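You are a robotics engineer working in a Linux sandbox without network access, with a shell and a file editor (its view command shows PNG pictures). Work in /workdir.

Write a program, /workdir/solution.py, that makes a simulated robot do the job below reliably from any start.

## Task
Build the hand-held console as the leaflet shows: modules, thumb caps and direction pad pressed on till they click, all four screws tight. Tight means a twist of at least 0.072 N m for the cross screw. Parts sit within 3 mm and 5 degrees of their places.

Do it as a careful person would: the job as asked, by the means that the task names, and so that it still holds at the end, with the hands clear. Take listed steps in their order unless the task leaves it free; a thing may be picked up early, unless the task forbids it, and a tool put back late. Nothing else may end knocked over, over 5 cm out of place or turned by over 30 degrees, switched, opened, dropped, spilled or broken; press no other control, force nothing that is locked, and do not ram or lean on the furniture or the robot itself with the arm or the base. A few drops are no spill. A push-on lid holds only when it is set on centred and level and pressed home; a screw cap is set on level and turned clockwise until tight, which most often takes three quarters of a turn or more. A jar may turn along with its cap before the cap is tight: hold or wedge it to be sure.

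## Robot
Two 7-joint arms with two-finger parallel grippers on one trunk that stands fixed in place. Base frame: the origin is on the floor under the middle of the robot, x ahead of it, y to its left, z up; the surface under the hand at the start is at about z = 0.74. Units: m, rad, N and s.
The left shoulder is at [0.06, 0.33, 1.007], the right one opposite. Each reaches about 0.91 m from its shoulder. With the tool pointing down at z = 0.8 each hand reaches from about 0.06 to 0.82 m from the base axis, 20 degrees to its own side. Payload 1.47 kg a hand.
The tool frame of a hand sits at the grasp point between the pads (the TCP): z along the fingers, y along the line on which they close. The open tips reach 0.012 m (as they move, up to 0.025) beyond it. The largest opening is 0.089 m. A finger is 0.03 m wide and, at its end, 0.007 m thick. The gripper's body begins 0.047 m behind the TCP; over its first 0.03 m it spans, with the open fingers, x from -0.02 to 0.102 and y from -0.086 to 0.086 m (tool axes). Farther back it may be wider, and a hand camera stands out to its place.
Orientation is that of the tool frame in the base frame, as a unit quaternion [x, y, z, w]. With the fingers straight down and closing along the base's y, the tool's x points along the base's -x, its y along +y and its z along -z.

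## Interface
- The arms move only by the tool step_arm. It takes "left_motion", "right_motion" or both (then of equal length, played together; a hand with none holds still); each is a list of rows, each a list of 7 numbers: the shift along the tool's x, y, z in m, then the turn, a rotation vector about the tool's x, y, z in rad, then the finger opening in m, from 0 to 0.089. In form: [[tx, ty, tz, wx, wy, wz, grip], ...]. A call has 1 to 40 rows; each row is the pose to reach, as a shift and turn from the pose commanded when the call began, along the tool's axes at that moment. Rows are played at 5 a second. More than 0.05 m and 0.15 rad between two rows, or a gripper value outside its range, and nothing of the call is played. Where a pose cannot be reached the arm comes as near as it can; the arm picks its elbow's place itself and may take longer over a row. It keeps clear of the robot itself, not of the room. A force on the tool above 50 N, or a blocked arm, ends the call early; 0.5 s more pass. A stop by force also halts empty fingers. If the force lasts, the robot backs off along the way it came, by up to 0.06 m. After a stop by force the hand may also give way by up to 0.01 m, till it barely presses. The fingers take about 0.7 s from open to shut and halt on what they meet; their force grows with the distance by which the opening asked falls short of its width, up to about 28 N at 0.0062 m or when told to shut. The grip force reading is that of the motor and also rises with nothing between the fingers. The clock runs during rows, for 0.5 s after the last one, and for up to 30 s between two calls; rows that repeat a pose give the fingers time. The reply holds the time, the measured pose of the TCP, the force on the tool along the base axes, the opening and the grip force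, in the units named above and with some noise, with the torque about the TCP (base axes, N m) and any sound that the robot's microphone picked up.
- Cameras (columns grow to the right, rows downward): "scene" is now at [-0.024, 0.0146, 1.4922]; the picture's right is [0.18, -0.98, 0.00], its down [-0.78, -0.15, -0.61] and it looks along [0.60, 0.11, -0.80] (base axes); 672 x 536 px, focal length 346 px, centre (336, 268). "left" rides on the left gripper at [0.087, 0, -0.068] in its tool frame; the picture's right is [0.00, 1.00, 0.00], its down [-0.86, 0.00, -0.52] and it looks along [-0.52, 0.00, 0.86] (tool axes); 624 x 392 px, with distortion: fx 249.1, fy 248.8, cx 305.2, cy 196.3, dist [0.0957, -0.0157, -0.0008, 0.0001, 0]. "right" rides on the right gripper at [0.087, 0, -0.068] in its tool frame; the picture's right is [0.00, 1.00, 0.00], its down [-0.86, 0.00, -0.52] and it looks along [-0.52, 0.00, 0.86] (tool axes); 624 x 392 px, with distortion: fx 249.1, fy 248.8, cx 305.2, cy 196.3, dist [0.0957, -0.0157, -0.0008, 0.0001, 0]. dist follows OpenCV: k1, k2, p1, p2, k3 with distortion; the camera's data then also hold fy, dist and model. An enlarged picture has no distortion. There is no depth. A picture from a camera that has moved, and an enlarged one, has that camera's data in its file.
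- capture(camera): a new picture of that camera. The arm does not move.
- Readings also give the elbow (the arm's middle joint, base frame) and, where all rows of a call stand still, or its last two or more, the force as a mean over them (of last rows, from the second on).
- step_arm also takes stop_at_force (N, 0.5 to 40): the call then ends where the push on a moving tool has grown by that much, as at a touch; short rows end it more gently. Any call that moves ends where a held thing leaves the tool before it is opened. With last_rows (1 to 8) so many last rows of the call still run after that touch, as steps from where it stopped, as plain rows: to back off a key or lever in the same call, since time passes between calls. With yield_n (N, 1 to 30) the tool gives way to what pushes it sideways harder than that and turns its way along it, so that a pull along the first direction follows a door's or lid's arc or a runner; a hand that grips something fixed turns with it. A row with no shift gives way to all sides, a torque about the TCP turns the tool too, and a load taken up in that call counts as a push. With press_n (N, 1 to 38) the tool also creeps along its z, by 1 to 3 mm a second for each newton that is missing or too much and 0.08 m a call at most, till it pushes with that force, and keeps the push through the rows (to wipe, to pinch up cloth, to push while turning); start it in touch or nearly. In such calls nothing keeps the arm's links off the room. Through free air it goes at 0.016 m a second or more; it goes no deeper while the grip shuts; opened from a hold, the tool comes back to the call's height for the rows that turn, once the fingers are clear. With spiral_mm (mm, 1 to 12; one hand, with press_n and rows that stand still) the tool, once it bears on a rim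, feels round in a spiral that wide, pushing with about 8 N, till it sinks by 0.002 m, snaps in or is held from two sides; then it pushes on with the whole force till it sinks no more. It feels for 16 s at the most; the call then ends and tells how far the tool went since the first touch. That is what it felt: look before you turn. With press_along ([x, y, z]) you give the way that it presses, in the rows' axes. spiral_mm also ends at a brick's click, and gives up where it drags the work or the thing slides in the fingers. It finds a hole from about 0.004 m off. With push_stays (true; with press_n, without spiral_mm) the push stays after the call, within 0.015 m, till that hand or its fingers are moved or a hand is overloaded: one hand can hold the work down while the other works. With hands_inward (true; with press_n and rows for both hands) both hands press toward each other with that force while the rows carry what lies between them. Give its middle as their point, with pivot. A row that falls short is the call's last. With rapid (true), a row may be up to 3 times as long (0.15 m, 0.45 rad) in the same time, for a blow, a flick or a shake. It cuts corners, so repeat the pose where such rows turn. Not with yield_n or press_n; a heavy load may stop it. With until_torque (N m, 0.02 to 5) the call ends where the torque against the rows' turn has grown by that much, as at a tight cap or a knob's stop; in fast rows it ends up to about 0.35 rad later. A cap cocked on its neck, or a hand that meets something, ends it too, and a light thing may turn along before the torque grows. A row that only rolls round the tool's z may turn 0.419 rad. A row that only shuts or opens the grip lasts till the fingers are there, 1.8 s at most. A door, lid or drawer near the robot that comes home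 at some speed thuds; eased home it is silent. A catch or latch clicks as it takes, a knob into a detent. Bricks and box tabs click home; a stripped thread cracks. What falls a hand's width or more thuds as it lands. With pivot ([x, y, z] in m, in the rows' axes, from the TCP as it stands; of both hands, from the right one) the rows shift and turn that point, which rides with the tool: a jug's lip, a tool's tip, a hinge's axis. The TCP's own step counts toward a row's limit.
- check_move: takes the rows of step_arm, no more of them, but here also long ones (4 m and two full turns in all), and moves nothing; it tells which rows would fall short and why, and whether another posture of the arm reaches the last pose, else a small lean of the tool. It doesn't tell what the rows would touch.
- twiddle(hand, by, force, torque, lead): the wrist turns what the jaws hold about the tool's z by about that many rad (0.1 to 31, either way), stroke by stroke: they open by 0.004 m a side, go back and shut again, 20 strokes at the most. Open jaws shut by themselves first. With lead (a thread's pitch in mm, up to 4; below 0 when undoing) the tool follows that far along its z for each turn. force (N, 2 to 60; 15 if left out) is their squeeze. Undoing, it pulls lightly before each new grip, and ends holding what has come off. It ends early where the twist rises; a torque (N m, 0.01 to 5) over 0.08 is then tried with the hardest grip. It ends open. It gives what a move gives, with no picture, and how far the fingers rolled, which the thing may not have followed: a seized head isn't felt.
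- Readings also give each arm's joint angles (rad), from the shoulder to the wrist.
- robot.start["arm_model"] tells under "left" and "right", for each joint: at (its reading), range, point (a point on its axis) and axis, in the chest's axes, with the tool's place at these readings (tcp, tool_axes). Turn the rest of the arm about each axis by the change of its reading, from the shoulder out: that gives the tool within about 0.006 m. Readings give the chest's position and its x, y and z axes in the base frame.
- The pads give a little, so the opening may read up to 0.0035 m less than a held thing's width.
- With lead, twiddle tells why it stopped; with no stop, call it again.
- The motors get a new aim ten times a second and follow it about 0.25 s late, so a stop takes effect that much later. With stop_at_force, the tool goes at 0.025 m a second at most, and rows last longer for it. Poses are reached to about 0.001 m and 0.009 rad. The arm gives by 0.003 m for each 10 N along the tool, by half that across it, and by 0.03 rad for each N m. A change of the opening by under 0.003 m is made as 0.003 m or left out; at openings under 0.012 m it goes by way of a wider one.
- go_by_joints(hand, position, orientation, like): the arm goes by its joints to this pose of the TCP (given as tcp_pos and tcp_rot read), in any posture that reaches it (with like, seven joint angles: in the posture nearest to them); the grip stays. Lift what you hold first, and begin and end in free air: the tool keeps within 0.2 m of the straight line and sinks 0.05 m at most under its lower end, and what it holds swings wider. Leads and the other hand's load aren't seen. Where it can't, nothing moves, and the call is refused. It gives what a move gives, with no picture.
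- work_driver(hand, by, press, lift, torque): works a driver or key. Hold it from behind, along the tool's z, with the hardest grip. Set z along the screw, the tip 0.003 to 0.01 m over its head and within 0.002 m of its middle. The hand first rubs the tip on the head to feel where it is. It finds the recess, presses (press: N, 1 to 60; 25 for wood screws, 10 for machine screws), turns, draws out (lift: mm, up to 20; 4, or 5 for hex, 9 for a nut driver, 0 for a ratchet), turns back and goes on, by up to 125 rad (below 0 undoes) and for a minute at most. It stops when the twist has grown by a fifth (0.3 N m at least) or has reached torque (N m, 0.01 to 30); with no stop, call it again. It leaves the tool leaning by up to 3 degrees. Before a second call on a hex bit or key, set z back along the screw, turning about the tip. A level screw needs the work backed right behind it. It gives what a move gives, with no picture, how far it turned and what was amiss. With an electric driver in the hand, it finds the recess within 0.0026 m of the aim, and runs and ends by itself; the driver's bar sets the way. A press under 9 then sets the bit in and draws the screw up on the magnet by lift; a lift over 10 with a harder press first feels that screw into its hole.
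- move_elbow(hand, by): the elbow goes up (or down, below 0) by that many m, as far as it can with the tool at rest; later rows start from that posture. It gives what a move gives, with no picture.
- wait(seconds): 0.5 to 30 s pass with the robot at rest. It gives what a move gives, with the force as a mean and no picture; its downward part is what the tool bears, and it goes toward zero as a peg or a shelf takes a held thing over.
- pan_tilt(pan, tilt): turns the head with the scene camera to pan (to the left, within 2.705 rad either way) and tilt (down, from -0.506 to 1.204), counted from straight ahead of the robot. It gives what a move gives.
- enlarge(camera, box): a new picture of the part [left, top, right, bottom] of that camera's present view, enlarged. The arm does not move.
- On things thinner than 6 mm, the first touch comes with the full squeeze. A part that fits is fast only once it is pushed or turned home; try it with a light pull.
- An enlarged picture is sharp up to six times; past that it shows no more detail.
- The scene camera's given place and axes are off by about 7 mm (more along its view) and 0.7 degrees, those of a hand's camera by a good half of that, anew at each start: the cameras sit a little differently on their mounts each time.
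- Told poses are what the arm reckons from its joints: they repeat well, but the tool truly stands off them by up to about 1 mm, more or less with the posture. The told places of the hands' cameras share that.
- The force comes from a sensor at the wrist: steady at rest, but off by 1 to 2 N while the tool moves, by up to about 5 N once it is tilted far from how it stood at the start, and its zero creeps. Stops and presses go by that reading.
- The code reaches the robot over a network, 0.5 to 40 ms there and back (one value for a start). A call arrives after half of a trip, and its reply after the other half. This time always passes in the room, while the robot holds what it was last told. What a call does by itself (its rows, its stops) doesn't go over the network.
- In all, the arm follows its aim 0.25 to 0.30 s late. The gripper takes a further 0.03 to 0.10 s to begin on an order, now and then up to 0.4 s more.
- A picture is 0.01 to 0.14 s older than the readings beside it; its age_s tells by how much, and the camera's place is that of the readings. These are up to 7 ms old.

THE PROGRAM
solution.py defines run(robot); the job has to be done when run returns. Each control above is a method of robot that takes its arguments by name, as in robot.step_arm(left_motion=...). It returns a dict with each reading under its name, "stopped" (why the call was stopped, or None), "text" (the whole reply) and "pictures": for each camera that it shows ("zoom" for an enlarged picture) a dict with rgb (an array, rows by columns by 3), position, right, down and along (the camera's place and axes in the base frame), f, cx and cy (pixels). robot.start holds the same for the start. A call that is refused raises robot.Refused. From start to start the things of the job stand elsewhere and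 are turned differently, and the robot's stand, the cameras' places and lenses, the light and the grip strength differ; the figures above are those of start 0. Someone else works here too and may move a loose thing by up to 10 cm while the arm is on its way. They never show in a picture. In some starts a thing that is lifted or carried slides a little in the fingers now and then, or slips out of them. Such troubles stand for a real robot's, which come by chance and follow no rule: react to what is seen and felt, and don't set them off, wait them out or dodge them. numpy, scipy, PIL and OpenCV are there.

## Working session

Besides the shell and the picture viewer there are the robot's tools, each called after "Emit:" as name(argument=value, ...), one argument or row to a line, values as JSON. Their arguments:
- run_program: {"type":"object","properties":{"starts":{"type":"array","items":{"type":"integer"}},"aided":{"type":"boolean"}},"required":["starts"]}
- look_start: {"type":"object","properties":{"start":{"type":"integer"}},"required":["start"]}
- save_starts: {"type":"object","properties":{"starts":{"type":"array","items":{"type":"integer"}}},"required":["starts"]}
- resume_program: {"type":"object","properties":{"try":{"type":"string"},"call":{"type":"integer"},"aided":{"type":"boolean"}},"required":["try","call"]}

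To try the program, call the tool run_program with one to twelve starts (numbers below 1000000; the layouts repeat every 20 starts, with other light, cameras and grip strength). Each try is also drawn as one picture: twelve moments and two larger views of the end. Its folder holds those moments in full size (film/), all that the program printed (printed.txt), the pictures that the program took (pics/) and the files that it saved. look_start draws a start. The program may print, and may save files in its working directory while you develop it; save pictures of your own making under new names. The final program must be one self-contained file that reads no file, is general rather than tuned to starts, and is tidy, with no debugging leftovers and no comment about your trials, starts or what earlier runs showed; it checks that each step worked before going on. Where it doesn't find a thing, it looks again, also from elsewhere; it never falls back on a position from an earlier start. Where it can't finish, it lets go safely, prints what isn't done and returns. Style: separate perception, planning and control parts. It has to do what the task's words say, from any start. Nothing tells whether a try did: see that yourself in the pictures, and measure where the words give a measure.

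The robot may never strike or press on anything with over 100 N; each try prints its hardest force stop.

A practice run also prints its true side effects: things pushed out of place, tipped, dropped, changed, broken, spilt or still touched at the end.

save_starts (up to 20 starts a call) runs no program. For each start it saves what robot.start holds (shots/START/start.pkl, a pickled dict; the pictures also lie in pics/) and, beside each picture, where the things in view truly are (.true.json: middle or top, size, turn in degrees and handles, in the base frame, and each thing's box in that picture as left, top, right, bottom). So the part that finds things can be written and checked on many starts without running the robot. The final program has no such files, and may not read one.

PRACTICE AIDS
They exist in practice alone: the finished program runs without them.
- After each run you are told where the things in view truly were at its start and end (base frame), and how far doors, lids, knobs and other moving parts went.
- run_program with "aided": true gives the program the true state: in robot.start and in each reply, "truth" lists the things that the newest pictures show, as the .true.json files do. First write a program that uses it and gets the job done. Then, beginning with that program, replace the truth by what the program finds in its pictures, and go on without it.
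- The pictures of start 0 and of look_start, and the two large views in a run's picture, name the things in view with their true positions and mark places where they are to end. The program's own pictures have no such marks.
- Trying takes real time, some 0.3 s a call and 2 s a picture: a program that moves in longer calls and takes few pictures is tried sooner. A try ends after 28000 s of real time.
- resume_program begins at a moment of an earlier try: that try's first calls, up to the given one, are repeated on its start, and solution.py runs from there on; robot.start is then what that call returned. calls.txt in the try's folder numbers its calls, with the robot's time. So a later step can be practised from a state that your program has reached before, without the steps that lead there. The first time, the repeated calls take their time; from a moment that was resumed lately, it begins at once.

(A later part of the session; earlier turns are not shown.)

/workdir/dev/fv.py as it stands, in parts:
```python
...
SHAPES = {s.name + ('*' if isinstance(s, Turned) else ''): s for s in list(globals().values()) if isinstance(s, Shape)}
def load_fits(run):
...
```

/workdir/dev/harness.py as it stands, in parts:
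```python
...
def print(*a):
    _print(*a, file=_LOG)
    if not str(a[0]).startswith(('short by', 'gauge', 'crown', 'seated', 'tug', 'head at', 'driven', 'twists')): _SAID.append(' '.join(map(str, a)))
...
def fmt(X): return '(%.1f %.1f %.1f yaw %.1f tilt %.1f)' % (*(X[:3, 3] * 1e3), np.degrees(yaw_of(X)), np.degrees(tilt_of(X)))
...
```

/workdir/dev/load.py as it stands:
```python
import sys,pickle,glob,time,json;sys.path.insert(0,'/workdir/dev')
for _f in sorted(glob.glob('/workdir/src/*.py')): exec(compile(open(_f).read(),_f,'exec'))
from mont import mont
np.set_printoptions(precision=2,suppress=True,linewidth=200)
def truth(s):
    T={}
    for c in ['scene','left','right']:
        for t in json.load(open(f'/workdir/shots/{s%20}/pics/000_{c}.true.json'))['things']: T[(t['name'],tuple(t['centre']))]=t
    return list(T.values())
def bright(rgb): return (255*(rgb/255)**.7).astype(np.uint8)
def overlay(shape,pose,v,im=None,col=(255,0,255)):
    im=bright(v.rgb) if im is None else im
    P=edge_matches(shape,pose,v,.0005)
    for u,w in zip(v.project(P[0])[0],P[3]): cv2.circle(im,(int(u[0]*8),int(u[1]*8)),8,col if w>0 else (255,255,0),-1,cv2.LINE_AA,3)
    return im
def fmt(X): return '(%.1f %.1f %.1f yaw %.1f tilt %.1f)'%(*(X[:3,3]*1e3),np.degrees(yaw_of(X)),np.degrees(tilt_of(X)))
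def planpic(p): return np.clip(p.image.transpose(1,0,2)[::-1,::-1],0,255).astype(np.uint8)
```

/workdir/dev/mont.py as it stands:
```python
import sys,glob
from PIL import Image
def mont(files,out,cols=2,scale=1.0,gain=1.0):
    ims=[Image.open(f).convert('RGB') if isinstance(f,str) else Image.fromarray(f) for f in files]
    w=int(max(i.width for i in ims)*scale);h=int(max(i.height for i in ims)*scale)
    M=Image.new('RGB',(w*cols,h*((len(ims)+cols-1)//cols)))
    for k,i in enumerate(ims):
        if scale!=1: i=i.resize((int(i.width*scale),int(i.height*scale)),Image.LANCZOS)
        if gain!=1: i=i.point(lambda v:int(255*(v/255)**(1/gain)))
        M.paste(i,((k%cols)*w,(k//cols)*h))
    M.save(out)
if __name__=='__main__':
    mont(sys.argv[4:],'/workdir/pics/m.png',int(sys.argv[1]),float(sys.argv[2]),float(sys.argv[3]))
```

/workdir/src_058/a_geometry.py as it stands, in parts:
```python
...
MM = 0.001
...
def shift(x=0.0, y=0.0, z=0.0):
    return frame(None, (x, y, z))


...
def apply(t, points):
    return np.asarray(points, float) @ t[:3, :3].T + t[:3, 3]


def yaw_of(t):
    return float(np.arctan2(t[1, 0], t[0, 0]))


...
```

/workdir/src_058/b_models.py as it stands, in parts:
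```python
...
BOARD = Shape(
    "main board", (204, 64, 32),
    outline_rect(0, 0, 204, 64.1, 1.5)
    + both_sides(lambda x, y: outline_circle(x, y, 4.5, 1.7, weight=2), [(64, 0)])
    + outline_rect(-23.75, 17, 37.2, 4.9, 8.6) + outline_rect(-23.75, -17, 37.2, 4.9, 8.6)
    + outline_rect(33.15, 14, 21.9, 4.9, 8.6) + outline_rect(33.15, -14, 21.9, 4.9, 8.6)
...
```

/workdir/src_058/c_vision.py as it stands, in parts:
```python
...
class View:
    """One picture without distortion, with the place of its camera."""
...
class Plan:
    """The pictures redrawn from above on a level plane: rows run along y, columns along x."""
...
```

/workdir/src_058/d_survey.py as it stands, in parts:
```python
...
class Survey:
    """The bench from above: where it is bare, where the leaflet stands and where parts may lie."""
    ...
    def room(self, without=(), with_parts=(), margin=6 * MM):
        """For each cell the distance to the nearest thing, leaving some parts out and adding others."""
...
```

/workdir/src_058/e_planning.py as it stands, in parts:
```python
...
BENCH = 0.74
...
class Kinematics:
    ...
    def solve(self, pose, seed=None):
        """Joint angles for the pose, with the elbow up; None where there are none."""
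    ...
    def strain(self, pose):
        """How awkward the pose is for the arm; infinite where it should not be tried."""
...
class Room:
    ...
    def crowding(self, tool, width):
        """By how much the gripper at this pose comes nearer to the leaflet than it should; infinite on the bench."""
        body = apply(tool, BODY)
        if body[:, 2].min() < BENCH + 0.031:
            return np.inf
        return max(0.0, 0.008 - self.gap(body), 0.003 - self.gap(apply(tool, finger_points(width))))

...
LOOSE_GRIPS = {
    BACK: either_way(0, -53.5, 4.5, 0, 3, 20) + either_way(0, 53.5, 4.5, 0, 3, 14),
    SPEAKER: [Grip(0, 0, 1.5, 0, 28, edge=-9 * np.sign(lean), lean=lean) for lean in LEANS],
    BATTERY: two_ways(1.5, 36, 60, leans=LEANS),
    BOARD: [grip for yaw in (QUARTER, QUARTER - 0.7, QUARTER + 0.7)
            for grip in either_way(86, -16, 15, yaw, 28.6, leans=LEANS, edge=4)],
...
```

```bash
cd /workdir && for s in 33 34 22; do n=$(grep -n "^> lower .* main board" runs/058_start$s/log.txt | head -1 | cut -d: -f1); ./ln 058_start$s $n $((n+9)) 150; done; ./ln 058_start22 428 439 150; ./ln 058_start33 528 556 200 | grep -v go_b
```

```text
> lower left main board (321.2 -173.5 792.2 yaw 179.6 tilt 179.6) [433s]
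 #310 t371 step l 2x[0 20.6] p [321.4 -173. 804.5] F [-0.3 0.2 -1.3] M [-90. -40. 10.] w28.8 g19 
 #311 t372 step l 2x[-0.11 0.07 3.07 -1.63 -2.2 -1.15 20.6] sf6 p [321.5 -173.2 801.2] F [-0.3 0.2 -1.2] M [-80. -40. 10.] w28.8 g18 
 #312 t376 step l 18x[0.04 -0.05 10.6 0. 0. 0. 20.6] sf3.0 p [321.5 -173.5 792.8] F [-0.5 0. -1.] M [-50. -80. 0.] w28.8 g18 STOP18
 #313 t377 step l 2x[0 20.6] p [321.5 -173.4 792.8] F [-0.4 0.2 0.4] M [-160. -150. -10.] w28.8 g19 
short by 0.7
 #314 t378 step l 2x[0 35.1] p [321.1 -172.6 792.8] F [-0.8 0.4 -0.7] M [-70. -110. 10.] w35.2 g0 
 #315 t380 step l 5x[0. 0. -12. 0. 0. 0. 35.1] p [321.2 -173. 804.6] F [-0.6 0.1 -0.5] M [-20. -80. 10.] w35.2 g0 
 #316 t381 step l 2x[-0.06 0.11 -25.66 0. 0. 0. 35.1] p [321.2 -172.3 830.2] F [-0.6 -0.1 -0.2] M [10. -80. 10.] w35.2 g0 
 #317 t382 step l 1x[0.07 0.71 -14.89 0. 0. 0. 89.] p [321.6 -172.8 844.8] F [-0.6 0. -0.5] M [-10. -80. 10.] w88.9 g0 
> lower right main board (329.9 -55.9 792.4 yaw -0.5 tilt 179.8) [423s]
 #309 t352 step r 2x[0 20.6] p [329.9 -55.5 804.5] F [0.2 -0.7 -0.5] M [60. 50. 0.] w28.8 g28 
 #310 t353 step r 2x[0.63 -0.78 1.9 -4.69 -1.68 -1.5 20.6] sf6 p [330.2 -55.3 802.7] F [0.2 -0.8 -0.3] M [90. 50. 10.] w28.8 g27 
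 #311 t357 step r 19x[0.01 0.04 11.2 0. 0. 0. 20.6] sf3.0 p [330.5 -54.7 793.3] F [0.5 -0.5 0.3] M [60. 70. 20.] w28.8 g28 STOP19
 #312 t358 step r 2x[0 20.6] p [330.5 -54.7 793.3] F [0.4 -0.6 0.4] M [50. 80. 10.] w28.8 g27 
short by 0.3
 #313 t359 step r 2x[0 35.1] p [330.5 -54.7 793.3] F [0.6 -0.6 0.2] M [110. 110. 10.] w34.8 g0 
 #314 t361 step r 5x[0. 0. -12. 0. 0. 0. 35.1] p [330.3 -54.7 805.4] F [0.1 -0.8 0.] M [140. 10. 0.] w34.8 g0 
 #315 t362 step r 2x[-0.06 -0.22 -25.81 0. 0. 0. 35.1] p [330.1 -55. 830.8] F [0.1 -0.6 0.3] M [100. 10. -10.] w34.8 g0 
 #316 t362 step r 1x[-0.24 0.05 -14.76 0. 0. -0. 89.] p [330. -55.2 845.8] F [0.1 -0.4 -0.1] M [70. 20. 0.] w88.4 g0 
> lower right main board (495.4 39.6 790.0 yaw 67.0 tilt 179.6) [361s]
 #243 t276 step r 2x[0 20.6] p [496.1 40.2 803.1] F [0. 0. -0.4] M [-50. -60. -10.] w28.8 g28 
 #244 t276 step r 2x[0.28 -0.15 3.07 -4.72 -2.55 -3.44 20.6] sf6 p [496.1 40.2 799.8] F [0.2 0.1 -0.7] M [-50. -40. 0.] w28.8 g27 
 #245 t281 step r 18x[-0.08 -0.01 10.75 0. 0. 0. 20.6] sf3.0 p [496.3 40.2 791.] F [0. 0.2 0.4] M [-50. -70. 10.] w28.8 g27 STOP18
 #246 t282 step r 2x[0 20.6] p [496.3 40.2 791.] F [0.2 0.2 0.3] M [-40. -30. 10.] w28.8 g27 
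short by 0.45
 #247 t283 step r 2x[0 35.1] p [496.3 40.3 791.] F [0. -0.1 0.3] M [10. -30. 0.] w34.9 g0 
 #248 t284 step r 5x[0. 0. -12. 0. 0. 0. 35.1] p [495.8 40. 803.3] F [-0.1 0. 0.] M [-10. -50. 0.] w34.9 g0 
 #249 t285 step r 2x[0.19 -0.03 -27.87 0. 0. 0. 35.1] p [496.3 40.4 830.7] F [0. 0. 0.] M [-20. -20. 0.] w34.9 g0 
 #250 t287 step r 1x[0.35 0.06 -14.78 -2.23 -1.47 -0.01 89.] p [495.8 40.5 845.7] F [0. 0.1 0.3] M [-10. -30. 0.] w88.9 g0 
 #362 t443 step r 2x[52.26 0.4 14.85 15.56 -8.63 0.67 46.] p [437.2 77.3 833.] F [0. 0.1 0.1] M [-30. -10. -10.] w45.7 g0 
 #363 t444 step r 3x[-6.74 0.08 25.76 0.6 0.9 -0.48 46.] sf5 p [437.7 76.7 806.3] F [0.3 -0.1 0.3] M [-10. 40. 0.] w45.7 g0 
 settle_fit amplifier module [360, 364] (449.3 70.6 756.4 yaw -24.7 tilt 15.1) q0.96 s206 moved [0.08 0.15 0.09 10.15 -5.58 -3.71]
 settle_fit amplifier module [364] (449.6 70.7 756.8 yaw -24.5 tilt 15.3) q0.94 s100 moved [0.27 0.17 0.3 -2.21 -4.3 4.05]
 #365 t448 step r 17x[-6.51 0.2 23.86 7.88 5.05 5.45 46.] sf3.5 p [437.1 76.9 781.3] F [0.3 0.1 0.3] M [-40. 30. -10.] w45.7 g0 
 #366 t450 step r 5x[0 26.] p [437.1 76.8 782.6] F [0.2 -0.2 2.8] M [-70. 70. -10.] w33.8 g27 
 #367 t452 step r 4x[1.56 -0.04 -5.79 0. 0. 0. 26.] sf8 p [436.8 76.2 787.3] F [0.3 0. -0.6] M [-10. 30. 0.] w33.8 g27 
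 #368 t453 step r 4x[12.49 -0.35 -46.37 0. 0. 0. 26.] p [436.4 76. 835.4] F [0.4 0.1 -0.8] M [-50. 40. -10.] w33.8 g28 
> offer right amplifier module (33.1 4.0 15.8 yaw -0.0) [517s]
 #369 t454 step r 3x[-51.36 -1.18 -13.39 -6.14 -262.05 -4.14 26.] p [389.3 99.9 835.2] F [0.7 0.4 -0.6] M [-40. 90. 0.] w33.8 g27 
 held_fit amplifier module [370] (395.3 96.4 806.3 yaw -25.1 tilt 0.7) q0.80 s74 moved [0.18 -0.11 -0.08 8.37 7.22 5.81]
 track main board [371, 372] (417.5 82.1 751.0 yaw -23.4 tilt 0.1) q0.16 s35 moved [-0.48 -3.77 -0.01 0.66 1.64 19.11]
 recognise screen [469, 470] (706.5 433.9 754.0 yaw 89.0 tilt 0.3) q0.94 s195 rating 0.94 moved 
 best_turn screen [471, 472] (706.7 433.9 754.2 yaw 88.9 tilt 0.3) q0.97 s177 rating 0.44 moved [0.01 -0.12 0.21 0.4 -0.51 -0.96]
> inspect screen (522.9 470.9 739.7 yaw 71.4 tilt 0.8) [599s]
 recognise screen [474, 475] (502.7 453.8 753.1 yaw 71.9 tilt 0.9) q0.88 s184 rating 0.88 moved 
 best_turn screen [476, 477] (502.7 453.9 753.5 yaw 72.0 tilt 1.3) q0.95 s191 rating 0.75 moved [0.07 0.07 0.47 -1.92 7.69 2.]
> to_seat way 108.27 left w58 slant 0.00 to (337.9 -88.3 771.0 yaw -90.6 tilt 0.3)
> look_over_bench [603s]
 #479 t569 pan_ r [-1.18 -0.33 -0.01 2.28 -0.01 1.2 0.02] {'pan': 0.1, 'tilt': 0.88} p [201.5 -679.8 1002.] F [0.4 -0.4 -0.5] M [60. 60. 20.] w88.9 g0 
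 head [-4.04 10.94 4.3 -11.56 -0.41 -9.41] 8
> to_relay way 101.77 left w58 slant 0.30 to (504.0 36.0 740.0 yaw -30.0)
> pick screen way 101.77 left w58 slant 0.30 to (504.0 36.0 740.0 yaw -30.0) [613s]
 #490 t575 step l 2x[0 70.] p [488.7 410.1 829.9] F [-0.4 0.3 -0.2] M [-40. -80. 20.] w70.0 g0 
 track screen [491, 492] (501.4 447.7 753.1 yaw 71.9 tilt 0.2) q0.98 s105 moved [-6.24 -0.65 -0.43 -1.65 -2.09 -1.42]
 #493 t576 step l 2x[34.49 0.85 -9.05 3.06 24.44 -1.01 70.] p [499.7 443.4 827.9] F [-0.5 0.4 0.3] M [-30. -90. 20.] w70.0 g0 
 #494 t578 step l 4x[9.37 0.16 31.04 -0.09 -1.21 0.02 70.] sf5 p [500.1 443.4 795.4] F [-0.3 0.1 0.3] M [10. -70. 10.] w70.0 g0 
 settle_fit screen [491, 492, 495, 496] (501.3 448.3 754.5 yaw 71.8 tilt 1.2) q0.69 s176 moved [0.53 0.28 1.34 1.79 -18.25 -2.67]
 settle_fit screen [495, 496] (501.3 448.3 754.7 yaw 71.7 tilt 0.9) q0.73 s96 moved [0. -0.07 0.26 1.32 4.11 -0.42]
 #497 t580 step l 2x[4.3 -0.34 -2.52 3.77 17.71 2.61 70.] sf6 p [501.7 448.1 797.] F [-0.2 0.8 0.] M [-100. -50. 10.] w70.0 g0 
 #498 t582 step l 12x[-0.07 -0.08 17.83 1.65 -0.3 0.73 70.] sf3.5 p [501.2 446.5 790.8] F [-0.9 -0.3 1.1] M [40. -40. 30.] w70.0 g0 STOP8
setback: the fingers met something beside the screen
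> take_stock [620s]
```

```bash
cd /workdir && ./ln 058_start37 507 560 200 | grep -v "go_b\|^ #"; ./ln 058_start33 494 528 200 | grep -v "go_b\|^ #";  python3 dev/fv.py 058_start33 469 471 474 476
```

```text
TASK 7 fit the screen
> install screen [597s]
> bring screen [597s]
> fetch screen [597s]
> find screen [597s]
> find_on_bench screen [597s]
> candidates screen [597s]
> inspect screen (717.4 219.6 754.3 yaw 91.8 tilt 0.1) [599s]
 recognise screen [452, 453] (719.3 220.1 753.9 yaw 91.9 tilt 0.1) q0.93 s194 rating 0.93 moved 
 best_turn screen [454, 455] (719.3 220.1 754.2 yaw 91.9 tilt 0.1) q0.97 s183 rating 0.30 moved [-0. -0.01 0.37 0.4 0.51 -0.3]
> inspect screen (770.3 -85.2 740.0 yaw 173.9 tilt 0.3) [608s]
 recognise screen [460, 461] (773.3 -108.4 755.0 yaw 1.2 tilt 0.2) q0.34 s71 rating 0.29 moved 
> inspect screen (696.1 240.0 754.0 yaw 1.8) [613s]
 recognise screen [466, 467] (719.5 220.0 753.9 yaw 91.9 tilt 0.1) q1.00 s208 rating 1.00 moved 
 best_turn screen [468, 469] (719.4 220.0 754.1 yaw 92.0 tilt 0.3) q1.00 s174 rating 0.30 moved [0.04 0.1 0.25 -3.75 -1.24 0.73]
> look_over_bench [619s]
 head [1.03 0.43 -2.16 5.24 3.33 10.78] 7
> candidates screen [630s]
> inspect screen (746.9 -179.9 754.3 yaw 83.8 tilt 0.3) [631s]
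 recognise screen [484, 485] (766.6 -180.4 753.7 yaw 0.7 tilt 0.7) q0.53 s111 rating 0.53 moved 
 best_turn screen [486, 487, 488] (766.5 -180.6 753.9 yaw 0.9 tilt 1.1) q0.45 s58 rating 0.45 moved [-0.1 -0.14 0.19 -6.92 -0.62 3.13]
> inspect screen (718.7 219.8 754.6 yaw 91.7 tilt 0.2) [637s]
 recognise screen [493, 494] (719.2 220.2 753.8 yaw 91.9) q0.94 s195 rating 0.94 moved 
 best_turn screen [495, 496] (719.4 220.1 754.2 yaw 91.9 tilt 0.1) q0.99 s188 rating 0.30 moved [-0.07 -0.22 0.43 0.72 1.28 -0.85]
> inspect screen (701.0 -177.9 754.1 yaw 89.8 tilt 0.1) [643s]
 recognise screen [501, 502] (720.7 -182.9 753.2 yaw 90.0) q0.39 s81 rating 0.23 moved 
> look_over_bench [647s]
TASK 7 fit the screen
> install screen [559s]
> bring screen [559s]
> fetch screen [559s]
> find screen [559s]
> find_on_bench screen [559s]
> candidates screen [559s]
> inspect screen (707.9 434.2 754.1 yaw 88.9 tilt 0.2) [562s]
 recognise screen [436, 437] (706.7 433.9 753.9 yaw 88.9 tilt 0.1) q0.91 s189 rating 0.91 moved 
 best_turn screen [438, 439] (706.6 434.0 754.4 yaw 88.9 tilt 0.2) q0.98 s177 rating 0.43 moved [0.04 0.07 0.48 0.43 -2.66 0.55]
> inspect screen (765.0 224.5 739.8 yaw 79.4 tilt 0.2) [570s]
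 recognise screen [441, 442] (747.6 203.3 741.6 yaw 98.2 tilt 0.2) q0.50 s103 rating 0.26 moved 
> inspect screen (496.3 487.3 753.1 yaw 161.8 tilt 1.2) [572s]
 recognise screen [444, 445] (505.4 458.1 752.2 yaw 71.9) q0.61 s127 rating 0.61 moved 
 best_turn screen [446, 447] (505.2 457.8 752.1 yaw 71.9 tilt 0.1) q0.59 s123 rating 0.50 moved [-0.28 0.07 -0.06 -2.17 -0.45 0.44]
> look_over_bench [576s]
 head [-1.84 7.32 1.28 -14.57 -2.94 -2.09] 7
> candidates screen [586s]
> inspect screen (787.4 -45.7 740.0 yaw 86.0 tilt 0.2) [588s]
 recognise screen [462, 463] (801.7 -21.7 754.3 yaw 90.0 tilt 0.1) q0.30 s62 rating 0.29 moved 
> inspect screen (708.5 434.9 754.3 yaw 88.9 tilt 0.3) [593s]
```

View /workdir/pics/m.png

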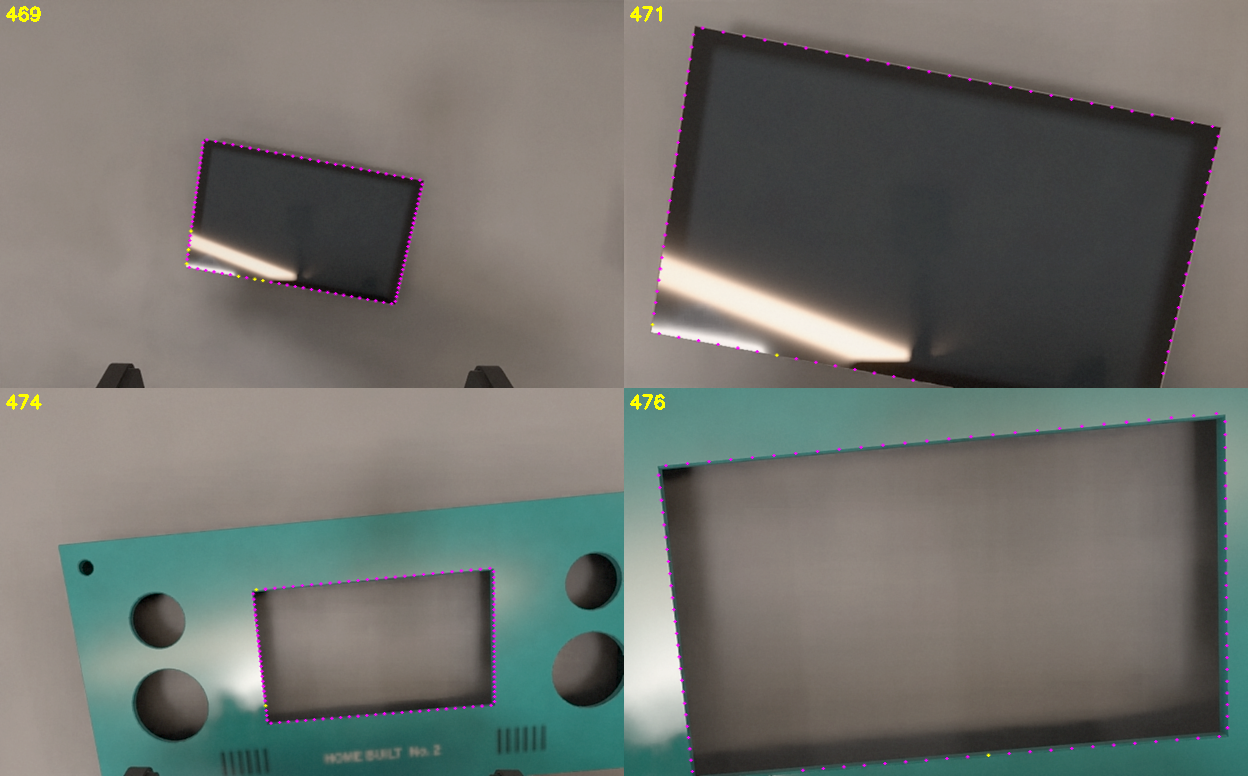

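```bash
cd /workdir && cat > /tmp/t2.py <<'EOF'
import sys; sys.argv=['x']; exec(open('/workdir/dev/fv.py').read())
ims=[]
for run in ('058_start21','058_start34','058_start47'):
    F,views=load_fits(run)
    E=[e for e in F if e[1]=='screen']
    for kind in ('best_turn','held_fit','seated_fit'):
        e=[e for e in E if e[0]==kind][0]
        vs=views(e); X=e[2]
        p=Plan(vs,X[:2,3]-0.065,X[:2,3]+0.065,X[2,3]+0.006,0.3*MM)
        im=np.clip(p.image,0,255).astype(np.uint8)
        M=cv2.getRotationMatrix2D((217,217),np.degrees(yaw_of(X)),1)
        ims.append(cv2.warpAffine(im,M,(434,434))[70:364])
mont(ims,'/workdir/pics/m.png',3,1.1,1.0)
EOF
python3 /tmp/t2.py; ls pics | head -50
```

```text
leaf.png
m.png
m2.png
```

View /workdir/pics/m.png

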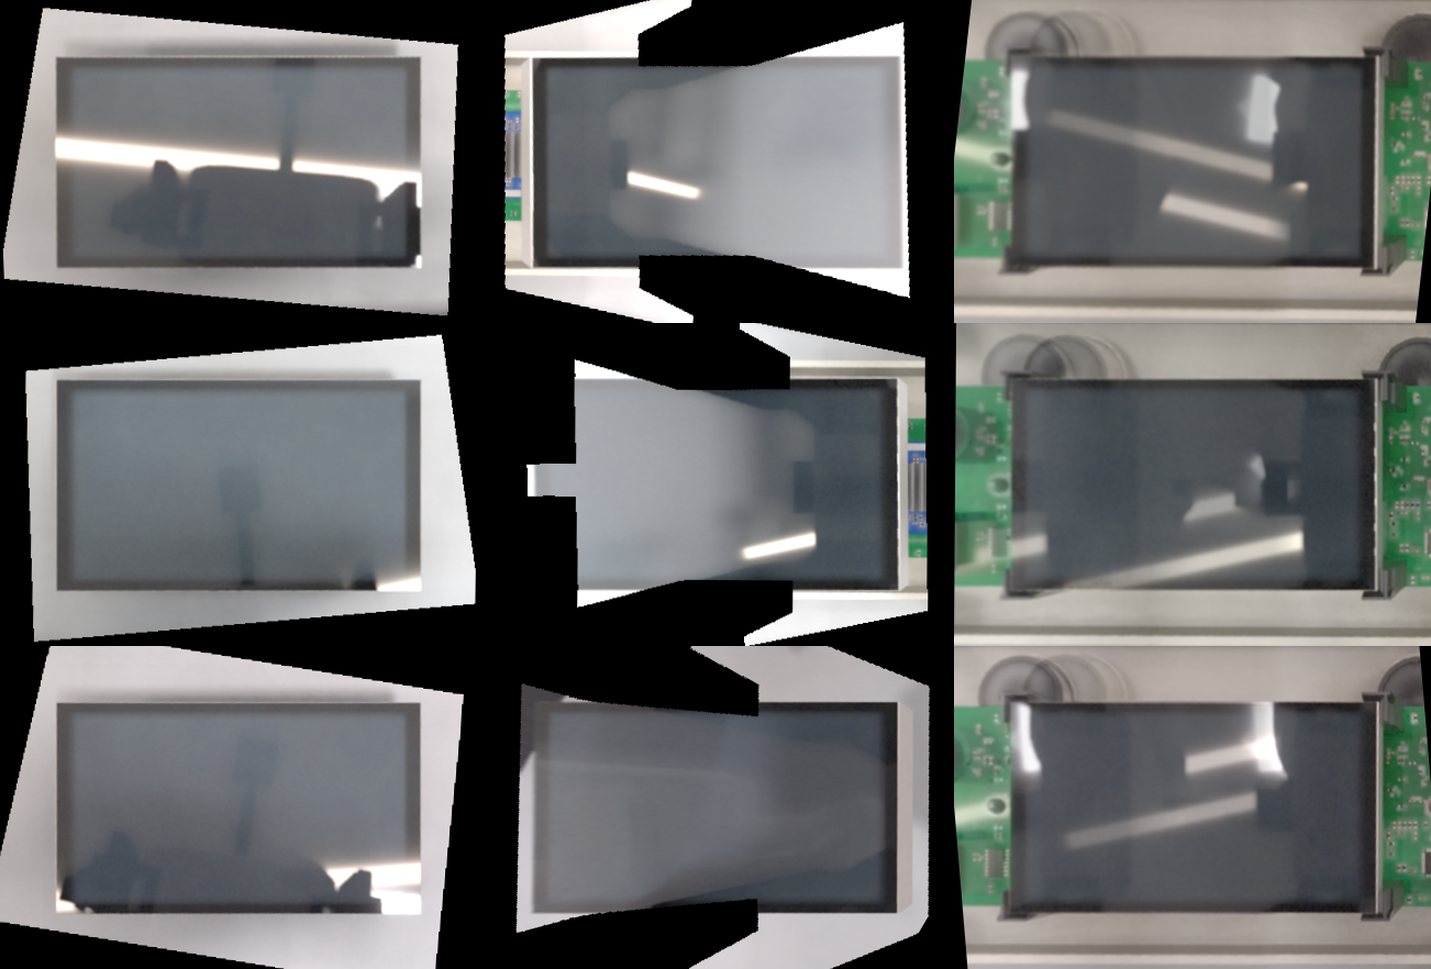

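```bash
cd /workdir && ./ln 058_start38 272 292 200 | grep -v "go_b"; cat > /tmp/t2.py <<'EOF'
import sys; sys.argv=['x']; exec(open('/workdir/dev/fv.py').read())
F,views=load_fits('058_start38')
E=[e for e in F if e[1]=='main board']
ims=[]
for e in E[:2]:
    for v in views(e)[:2]: ims.append(overlay(BOARD,e[2],v,None,(255,0,255)))
mont(ims,'/workdir/pics/m.png',2,1,1.0)
EOF
python3 /tmp/t2.py; cat dev/load.py
```

```text
TASK 4 fit the main board
> install main board [332s]
> bring main board [332s]
> fetch main board [332s]
> find main board [332s]
> find_on_bench main board [332s]
> candidates main board [332s]
> inspect main board (812.8 85.5 753.0 yaw 82.1 tilt 14.4) [334s]
 recognise main board [234, 235] (804.2 85.2 753.3 yaw 83.8 tilt 17.7) q0.76 s685 rating 0.76 moved 
 best_turn main board [236, 237] (804.3 85.3 753.6 yaw 83.8 tilt 17.8) q0.90 s670 rating 0.90 moved [0.14 -0.01 0.32 1.67 2.27 -0.79]
> to_seat way inf 
> look_over_bench [350s]
 #240 t287 pan_ r [-1.19 -0.33 -0. 2.28 0. 1.2 0.01] {'pan': 0.1, 'tilt': 0.88} p [199.8 -678.8 1001.] F [0.4 -0.5 0.6] M [60. 50. -10.] w88.8 g0 
 head [-0.41 2.62 -0.23 2.82 -1.1 -0.56] 5
> to_relay way inf 
setback: no hand can bring the main board to its place
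> take_stock [365s]
> clear_hands [365s]
import sys,pickle,glob,time,json;sys.path.insert(0,'/workdir/dev')
for _f in sorted(glob.glob('/workdir/src/*.py')): exec(compile(open(_f).read(),_f,'exec'))
from mont import mont
np.set_printoptions(precision=2,suppress=True,linewidth=200)
def truth(s):
    T={}
    for c in ['scene','left','right']:
        for t in json.load(open(f'/workdir/shots/{s%20}/pics/000_{c}.true.json'))['things']: T[(t['name'],tuple(t['centre']))]=t
    return list(T.values())
def bright(rgb): return (255*(rgb/255)**.7).astype(np.uint8)
def overlay(shape,pose,v,im=None,col=(255,0,255)):
    im=bright(v.rgb) if im is None else im
    P=edge_matches(shape,pose,v,.0005)
    for u,w in zip(v.project(P[0])[0],P[3]): cv2.circle(im,(int(u[0]*8),int(u[1]*8)),8,col if w>0 else (255,255,0),-1,cv2.LINE_AA,3)
    return im
def fmt(X): return '(%.1f %.1f %.1f yaw %.1f tilt %.1f)'%(*(X[:3,3]*1e3),np.degrees(yaw_of(X)),np.degrees(tilt_of(X)))
def planpic(p): return np.clip(p.image.transpose(1,0,2)[::-1,::-1],0,255).astype(np.uint8)
```

View /workdir/pics/m.png

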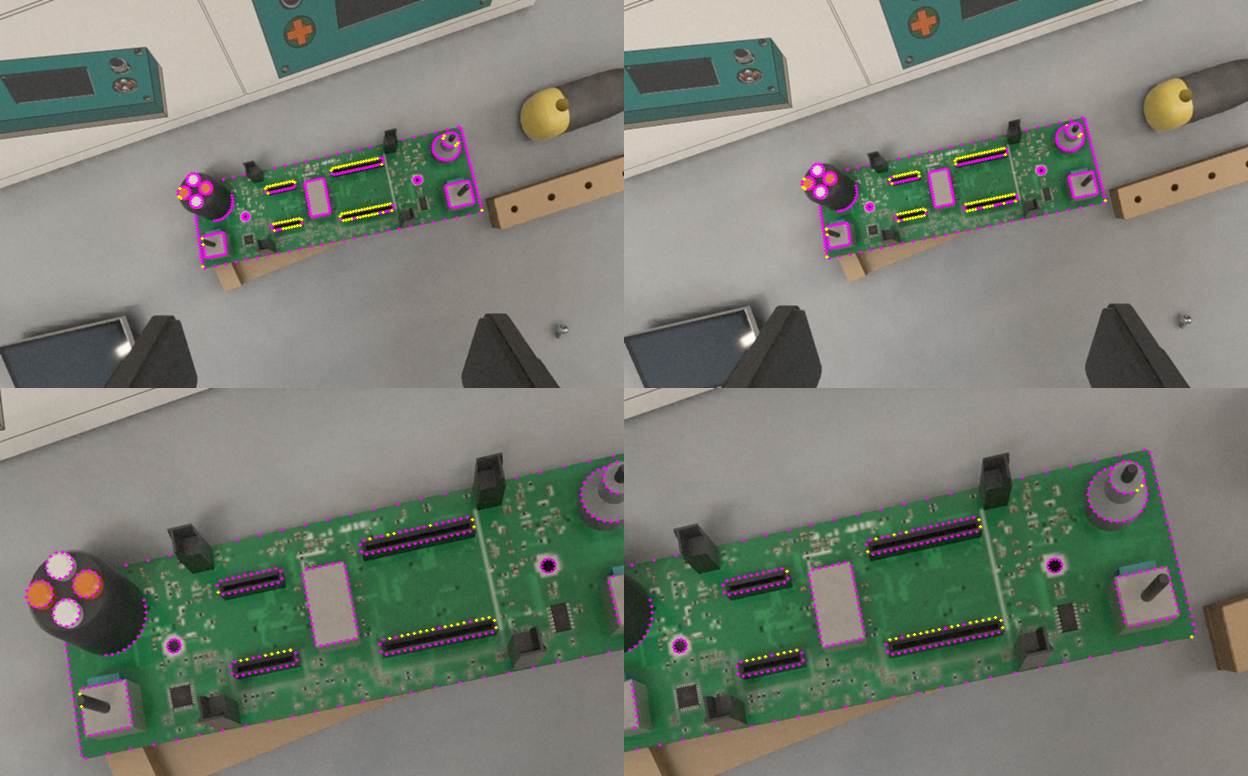

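```bash
cd /workdir && cat > dev/off.py <<'EOF'
# offline: shop = load_shop('058_start38', 3)
import sys; ARG=sys.argv[1:]; sys.argv=['x']; exec(open('/workdir/dev/fv.py').read())
def load_shop(run,k):
    class U(pickle.Unpickler):
        def persistent_load(s,p):
            return None if p[0]=='robot' else SHAPES[p[1]] if p[0]=='shape' else globals()[p[1]] if p[0]=='class' else Survey([View(x,*p[2:]) for x in p[1]],BENCH)
    return U(open(glob.glob(f'/workdir/runs/{run}*/ck_{k}.pkl')[0],'rb')).load()[1]
EOF
cat > /tmp/t2.py <<'EOF'
exec(open('/workdir/dev/off.py').read())
shop=load_shop('058_start38',3); F,views=load_fits('058_start38')
X=[e for e in F if e[1]=='main board'][1][2]; print(X[:3,2], apply(X,(0.086,-0.016,0.015)), fmt(shop.planner.room.foot))
P=shop.planner; h=shop.hands[0]
for g in LOOSE_GRIPS[BOARD]:
    t=X@g.tool; j=h.arm.solve(t)
    print('%.2f'%g.slant,t[:3,0],t[:3,2],'crowd %.1f'%(1e3*P.room.crowding(t,g.opening)),'reach %.3f'%np.linalg.norm(t[:3,3]-0.2*t[:3,2]-h.arm.shoulder),'strain %.2f %.2f'%(h.arm.strain(t),h.arm.strain(shift(z=.07)@t)),j)
EOF
python3 /tmp/t2.py
```

```text
[0.31 0.02 0.95] [0.83 0.17 0.76] (901.0 122.0 740.0 yaw -0.5 tilt 0.0)
0.00 [-0.95  0.12  0.3 ] [-0.31 -0.02 -0.95] crowd 0.0 reach 0.857 strain inf inf None
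0.30 [-0.81  0.12  0.57] [-0.57  0.02 -0.82] crowd 28.8 reach 0.916 strain inf inf None
0.30 [-0.99  0.11  0.01] [-0.01 -0.05 -1.  ] crowd 0.0 reach 0.795 strain inf inf None
0.60 [-0.61  0.11  0.79] [-0.79  0.05 -0.62] crowd 117.2 reach 0.970 strain inf inf None
0.60 [-0.95  0.09 -0.29] [ 0.28 -0.08 -0.96] crowd 0.0 reach 0.729 strain inf inf None
0.00 [ 0.95 -0.12 -0.3 ] [-0.31 -0.02 -0.95] crowd 52.1 reach 0.857 strain inf inf None
0.30 [ 0.99 -0.11 -0.01] [-0.01 -0.05 -1.  ] crowd 19.4 reach 0.795 strain inf inf None
0.30 [ 0.81 -0.12 -0.57] [-0.57  0.02 -0.82] crowd inf reach 0.916 strain inf inf None
0.60 [ 0.95 -0.09  0.29] [ 0.28 -0.08 -0.96] crowd 0.0 reach 0.729 strain 0.98 inf [0.2  1.25 0.   0.68 0.03 0.91 0.08]
0.60 [ 0.61 -0.11 -0.79] [-0.79  0.05 -0.62] crowd inf reach 0.970 strain inf inf None
0.00 [-0.65  0.73  0.19] [-0.31 -0.02 -0.95] crowd 5.1 reach 0.857 strain inf inf None
0.30 [-0.53  0.7   0.47] [-0.48  0.2  -0.85] crowd 18.2 reach 0.905 strain inf inf None
0.30 [-0.71  0.69 -0.1 ] [-0.1  -0.23 -0.97] crowd 0.0 reach 0.807 strain inf inf None
0.60 [-0.37  0.61  0.7 ] [-0.62  0.4  -0.68] crowd 65.0 reach 0.950 strain inf inf None
0.60 [-0.71  0.59 -0.38] [ 0.12 -0.43 -0.9 ] crowd inf reach 0.755 strain inf inf None
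0.00 [ 0.65 -0.73 -0.19] [-0.31 -0.02 -0.95] crowd 59.0 reach 0.857 strain inf inf None
0.30 [ 0.71 -0.69  0.1 ] [-0.1  -0.23 -0.97] crowd 38.5 reach 0.807 strain inf inf None
0.30 [ 0.53 -0.7  -0.47] [-0.48  0.2  -0.85] crowd inf reach 0.905 strain inf inf None
0.60 [ 0.71 -0.59  0.38] [ 0.12 -0.43 -0.9 ] crowd 12.0 reach 0.755 strain inf inf None
0.60 [ 0.37 -0.61 -0.7 ] [-0.62  0.4  -0.68] crowd inf reach 0.950 strain inf inf None
0.00 [-0.79 -0.55  0.27] [-0.31 -0.02 -0.95] crowd 0.0 reach 0.857 strain inf inf None
0.30 [-0.67 -0.52  0.54] [-0.53 -0.18 -0.83] crowd 14.9 reach 0.900 strain inf inf None
0.30 [-0.85 -0.53 -0.03] [-0.06  0.14 -0.99] crowd 0.0 reach 0.813 strain inf inf None
0.60 [-0.48 -0.44  0.76] [-0.7  -0.33 -0.64] crowd 86.4 reach 0.939 strain inf inf None
0.60 [-0.83 -0.46 -0.32] [ 0.2   0.29 -0.94] crowd 0.0 reach 0.768 strain inf inf None
0.00 [ 0.79  0.55 -0.27] [-0.31 -0.02 -0.95] crowd 59.4 reach 0.857 strain inf inf None
0.30 [0.85 0.53 0.03] [-0.06  0.14 -0.99] crowd 35.7 reach 0.813 strain inf inf None
0.30 [ 0.67  0.52 -0.54] [-0.53 -0.18 -0.83] crowd inf reach 0.900 strain inf inf None
0.60 [0.83 0.46 0.32] [ 0.2   0.29 -0.94] crowd 4.3 reach 0.768 strain inf inf None
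0.60 [ 0.48  0.44 -0.76] [-0.7  -0.33 -0.64] crowd inf reach 0.939 strain inf inf None
```

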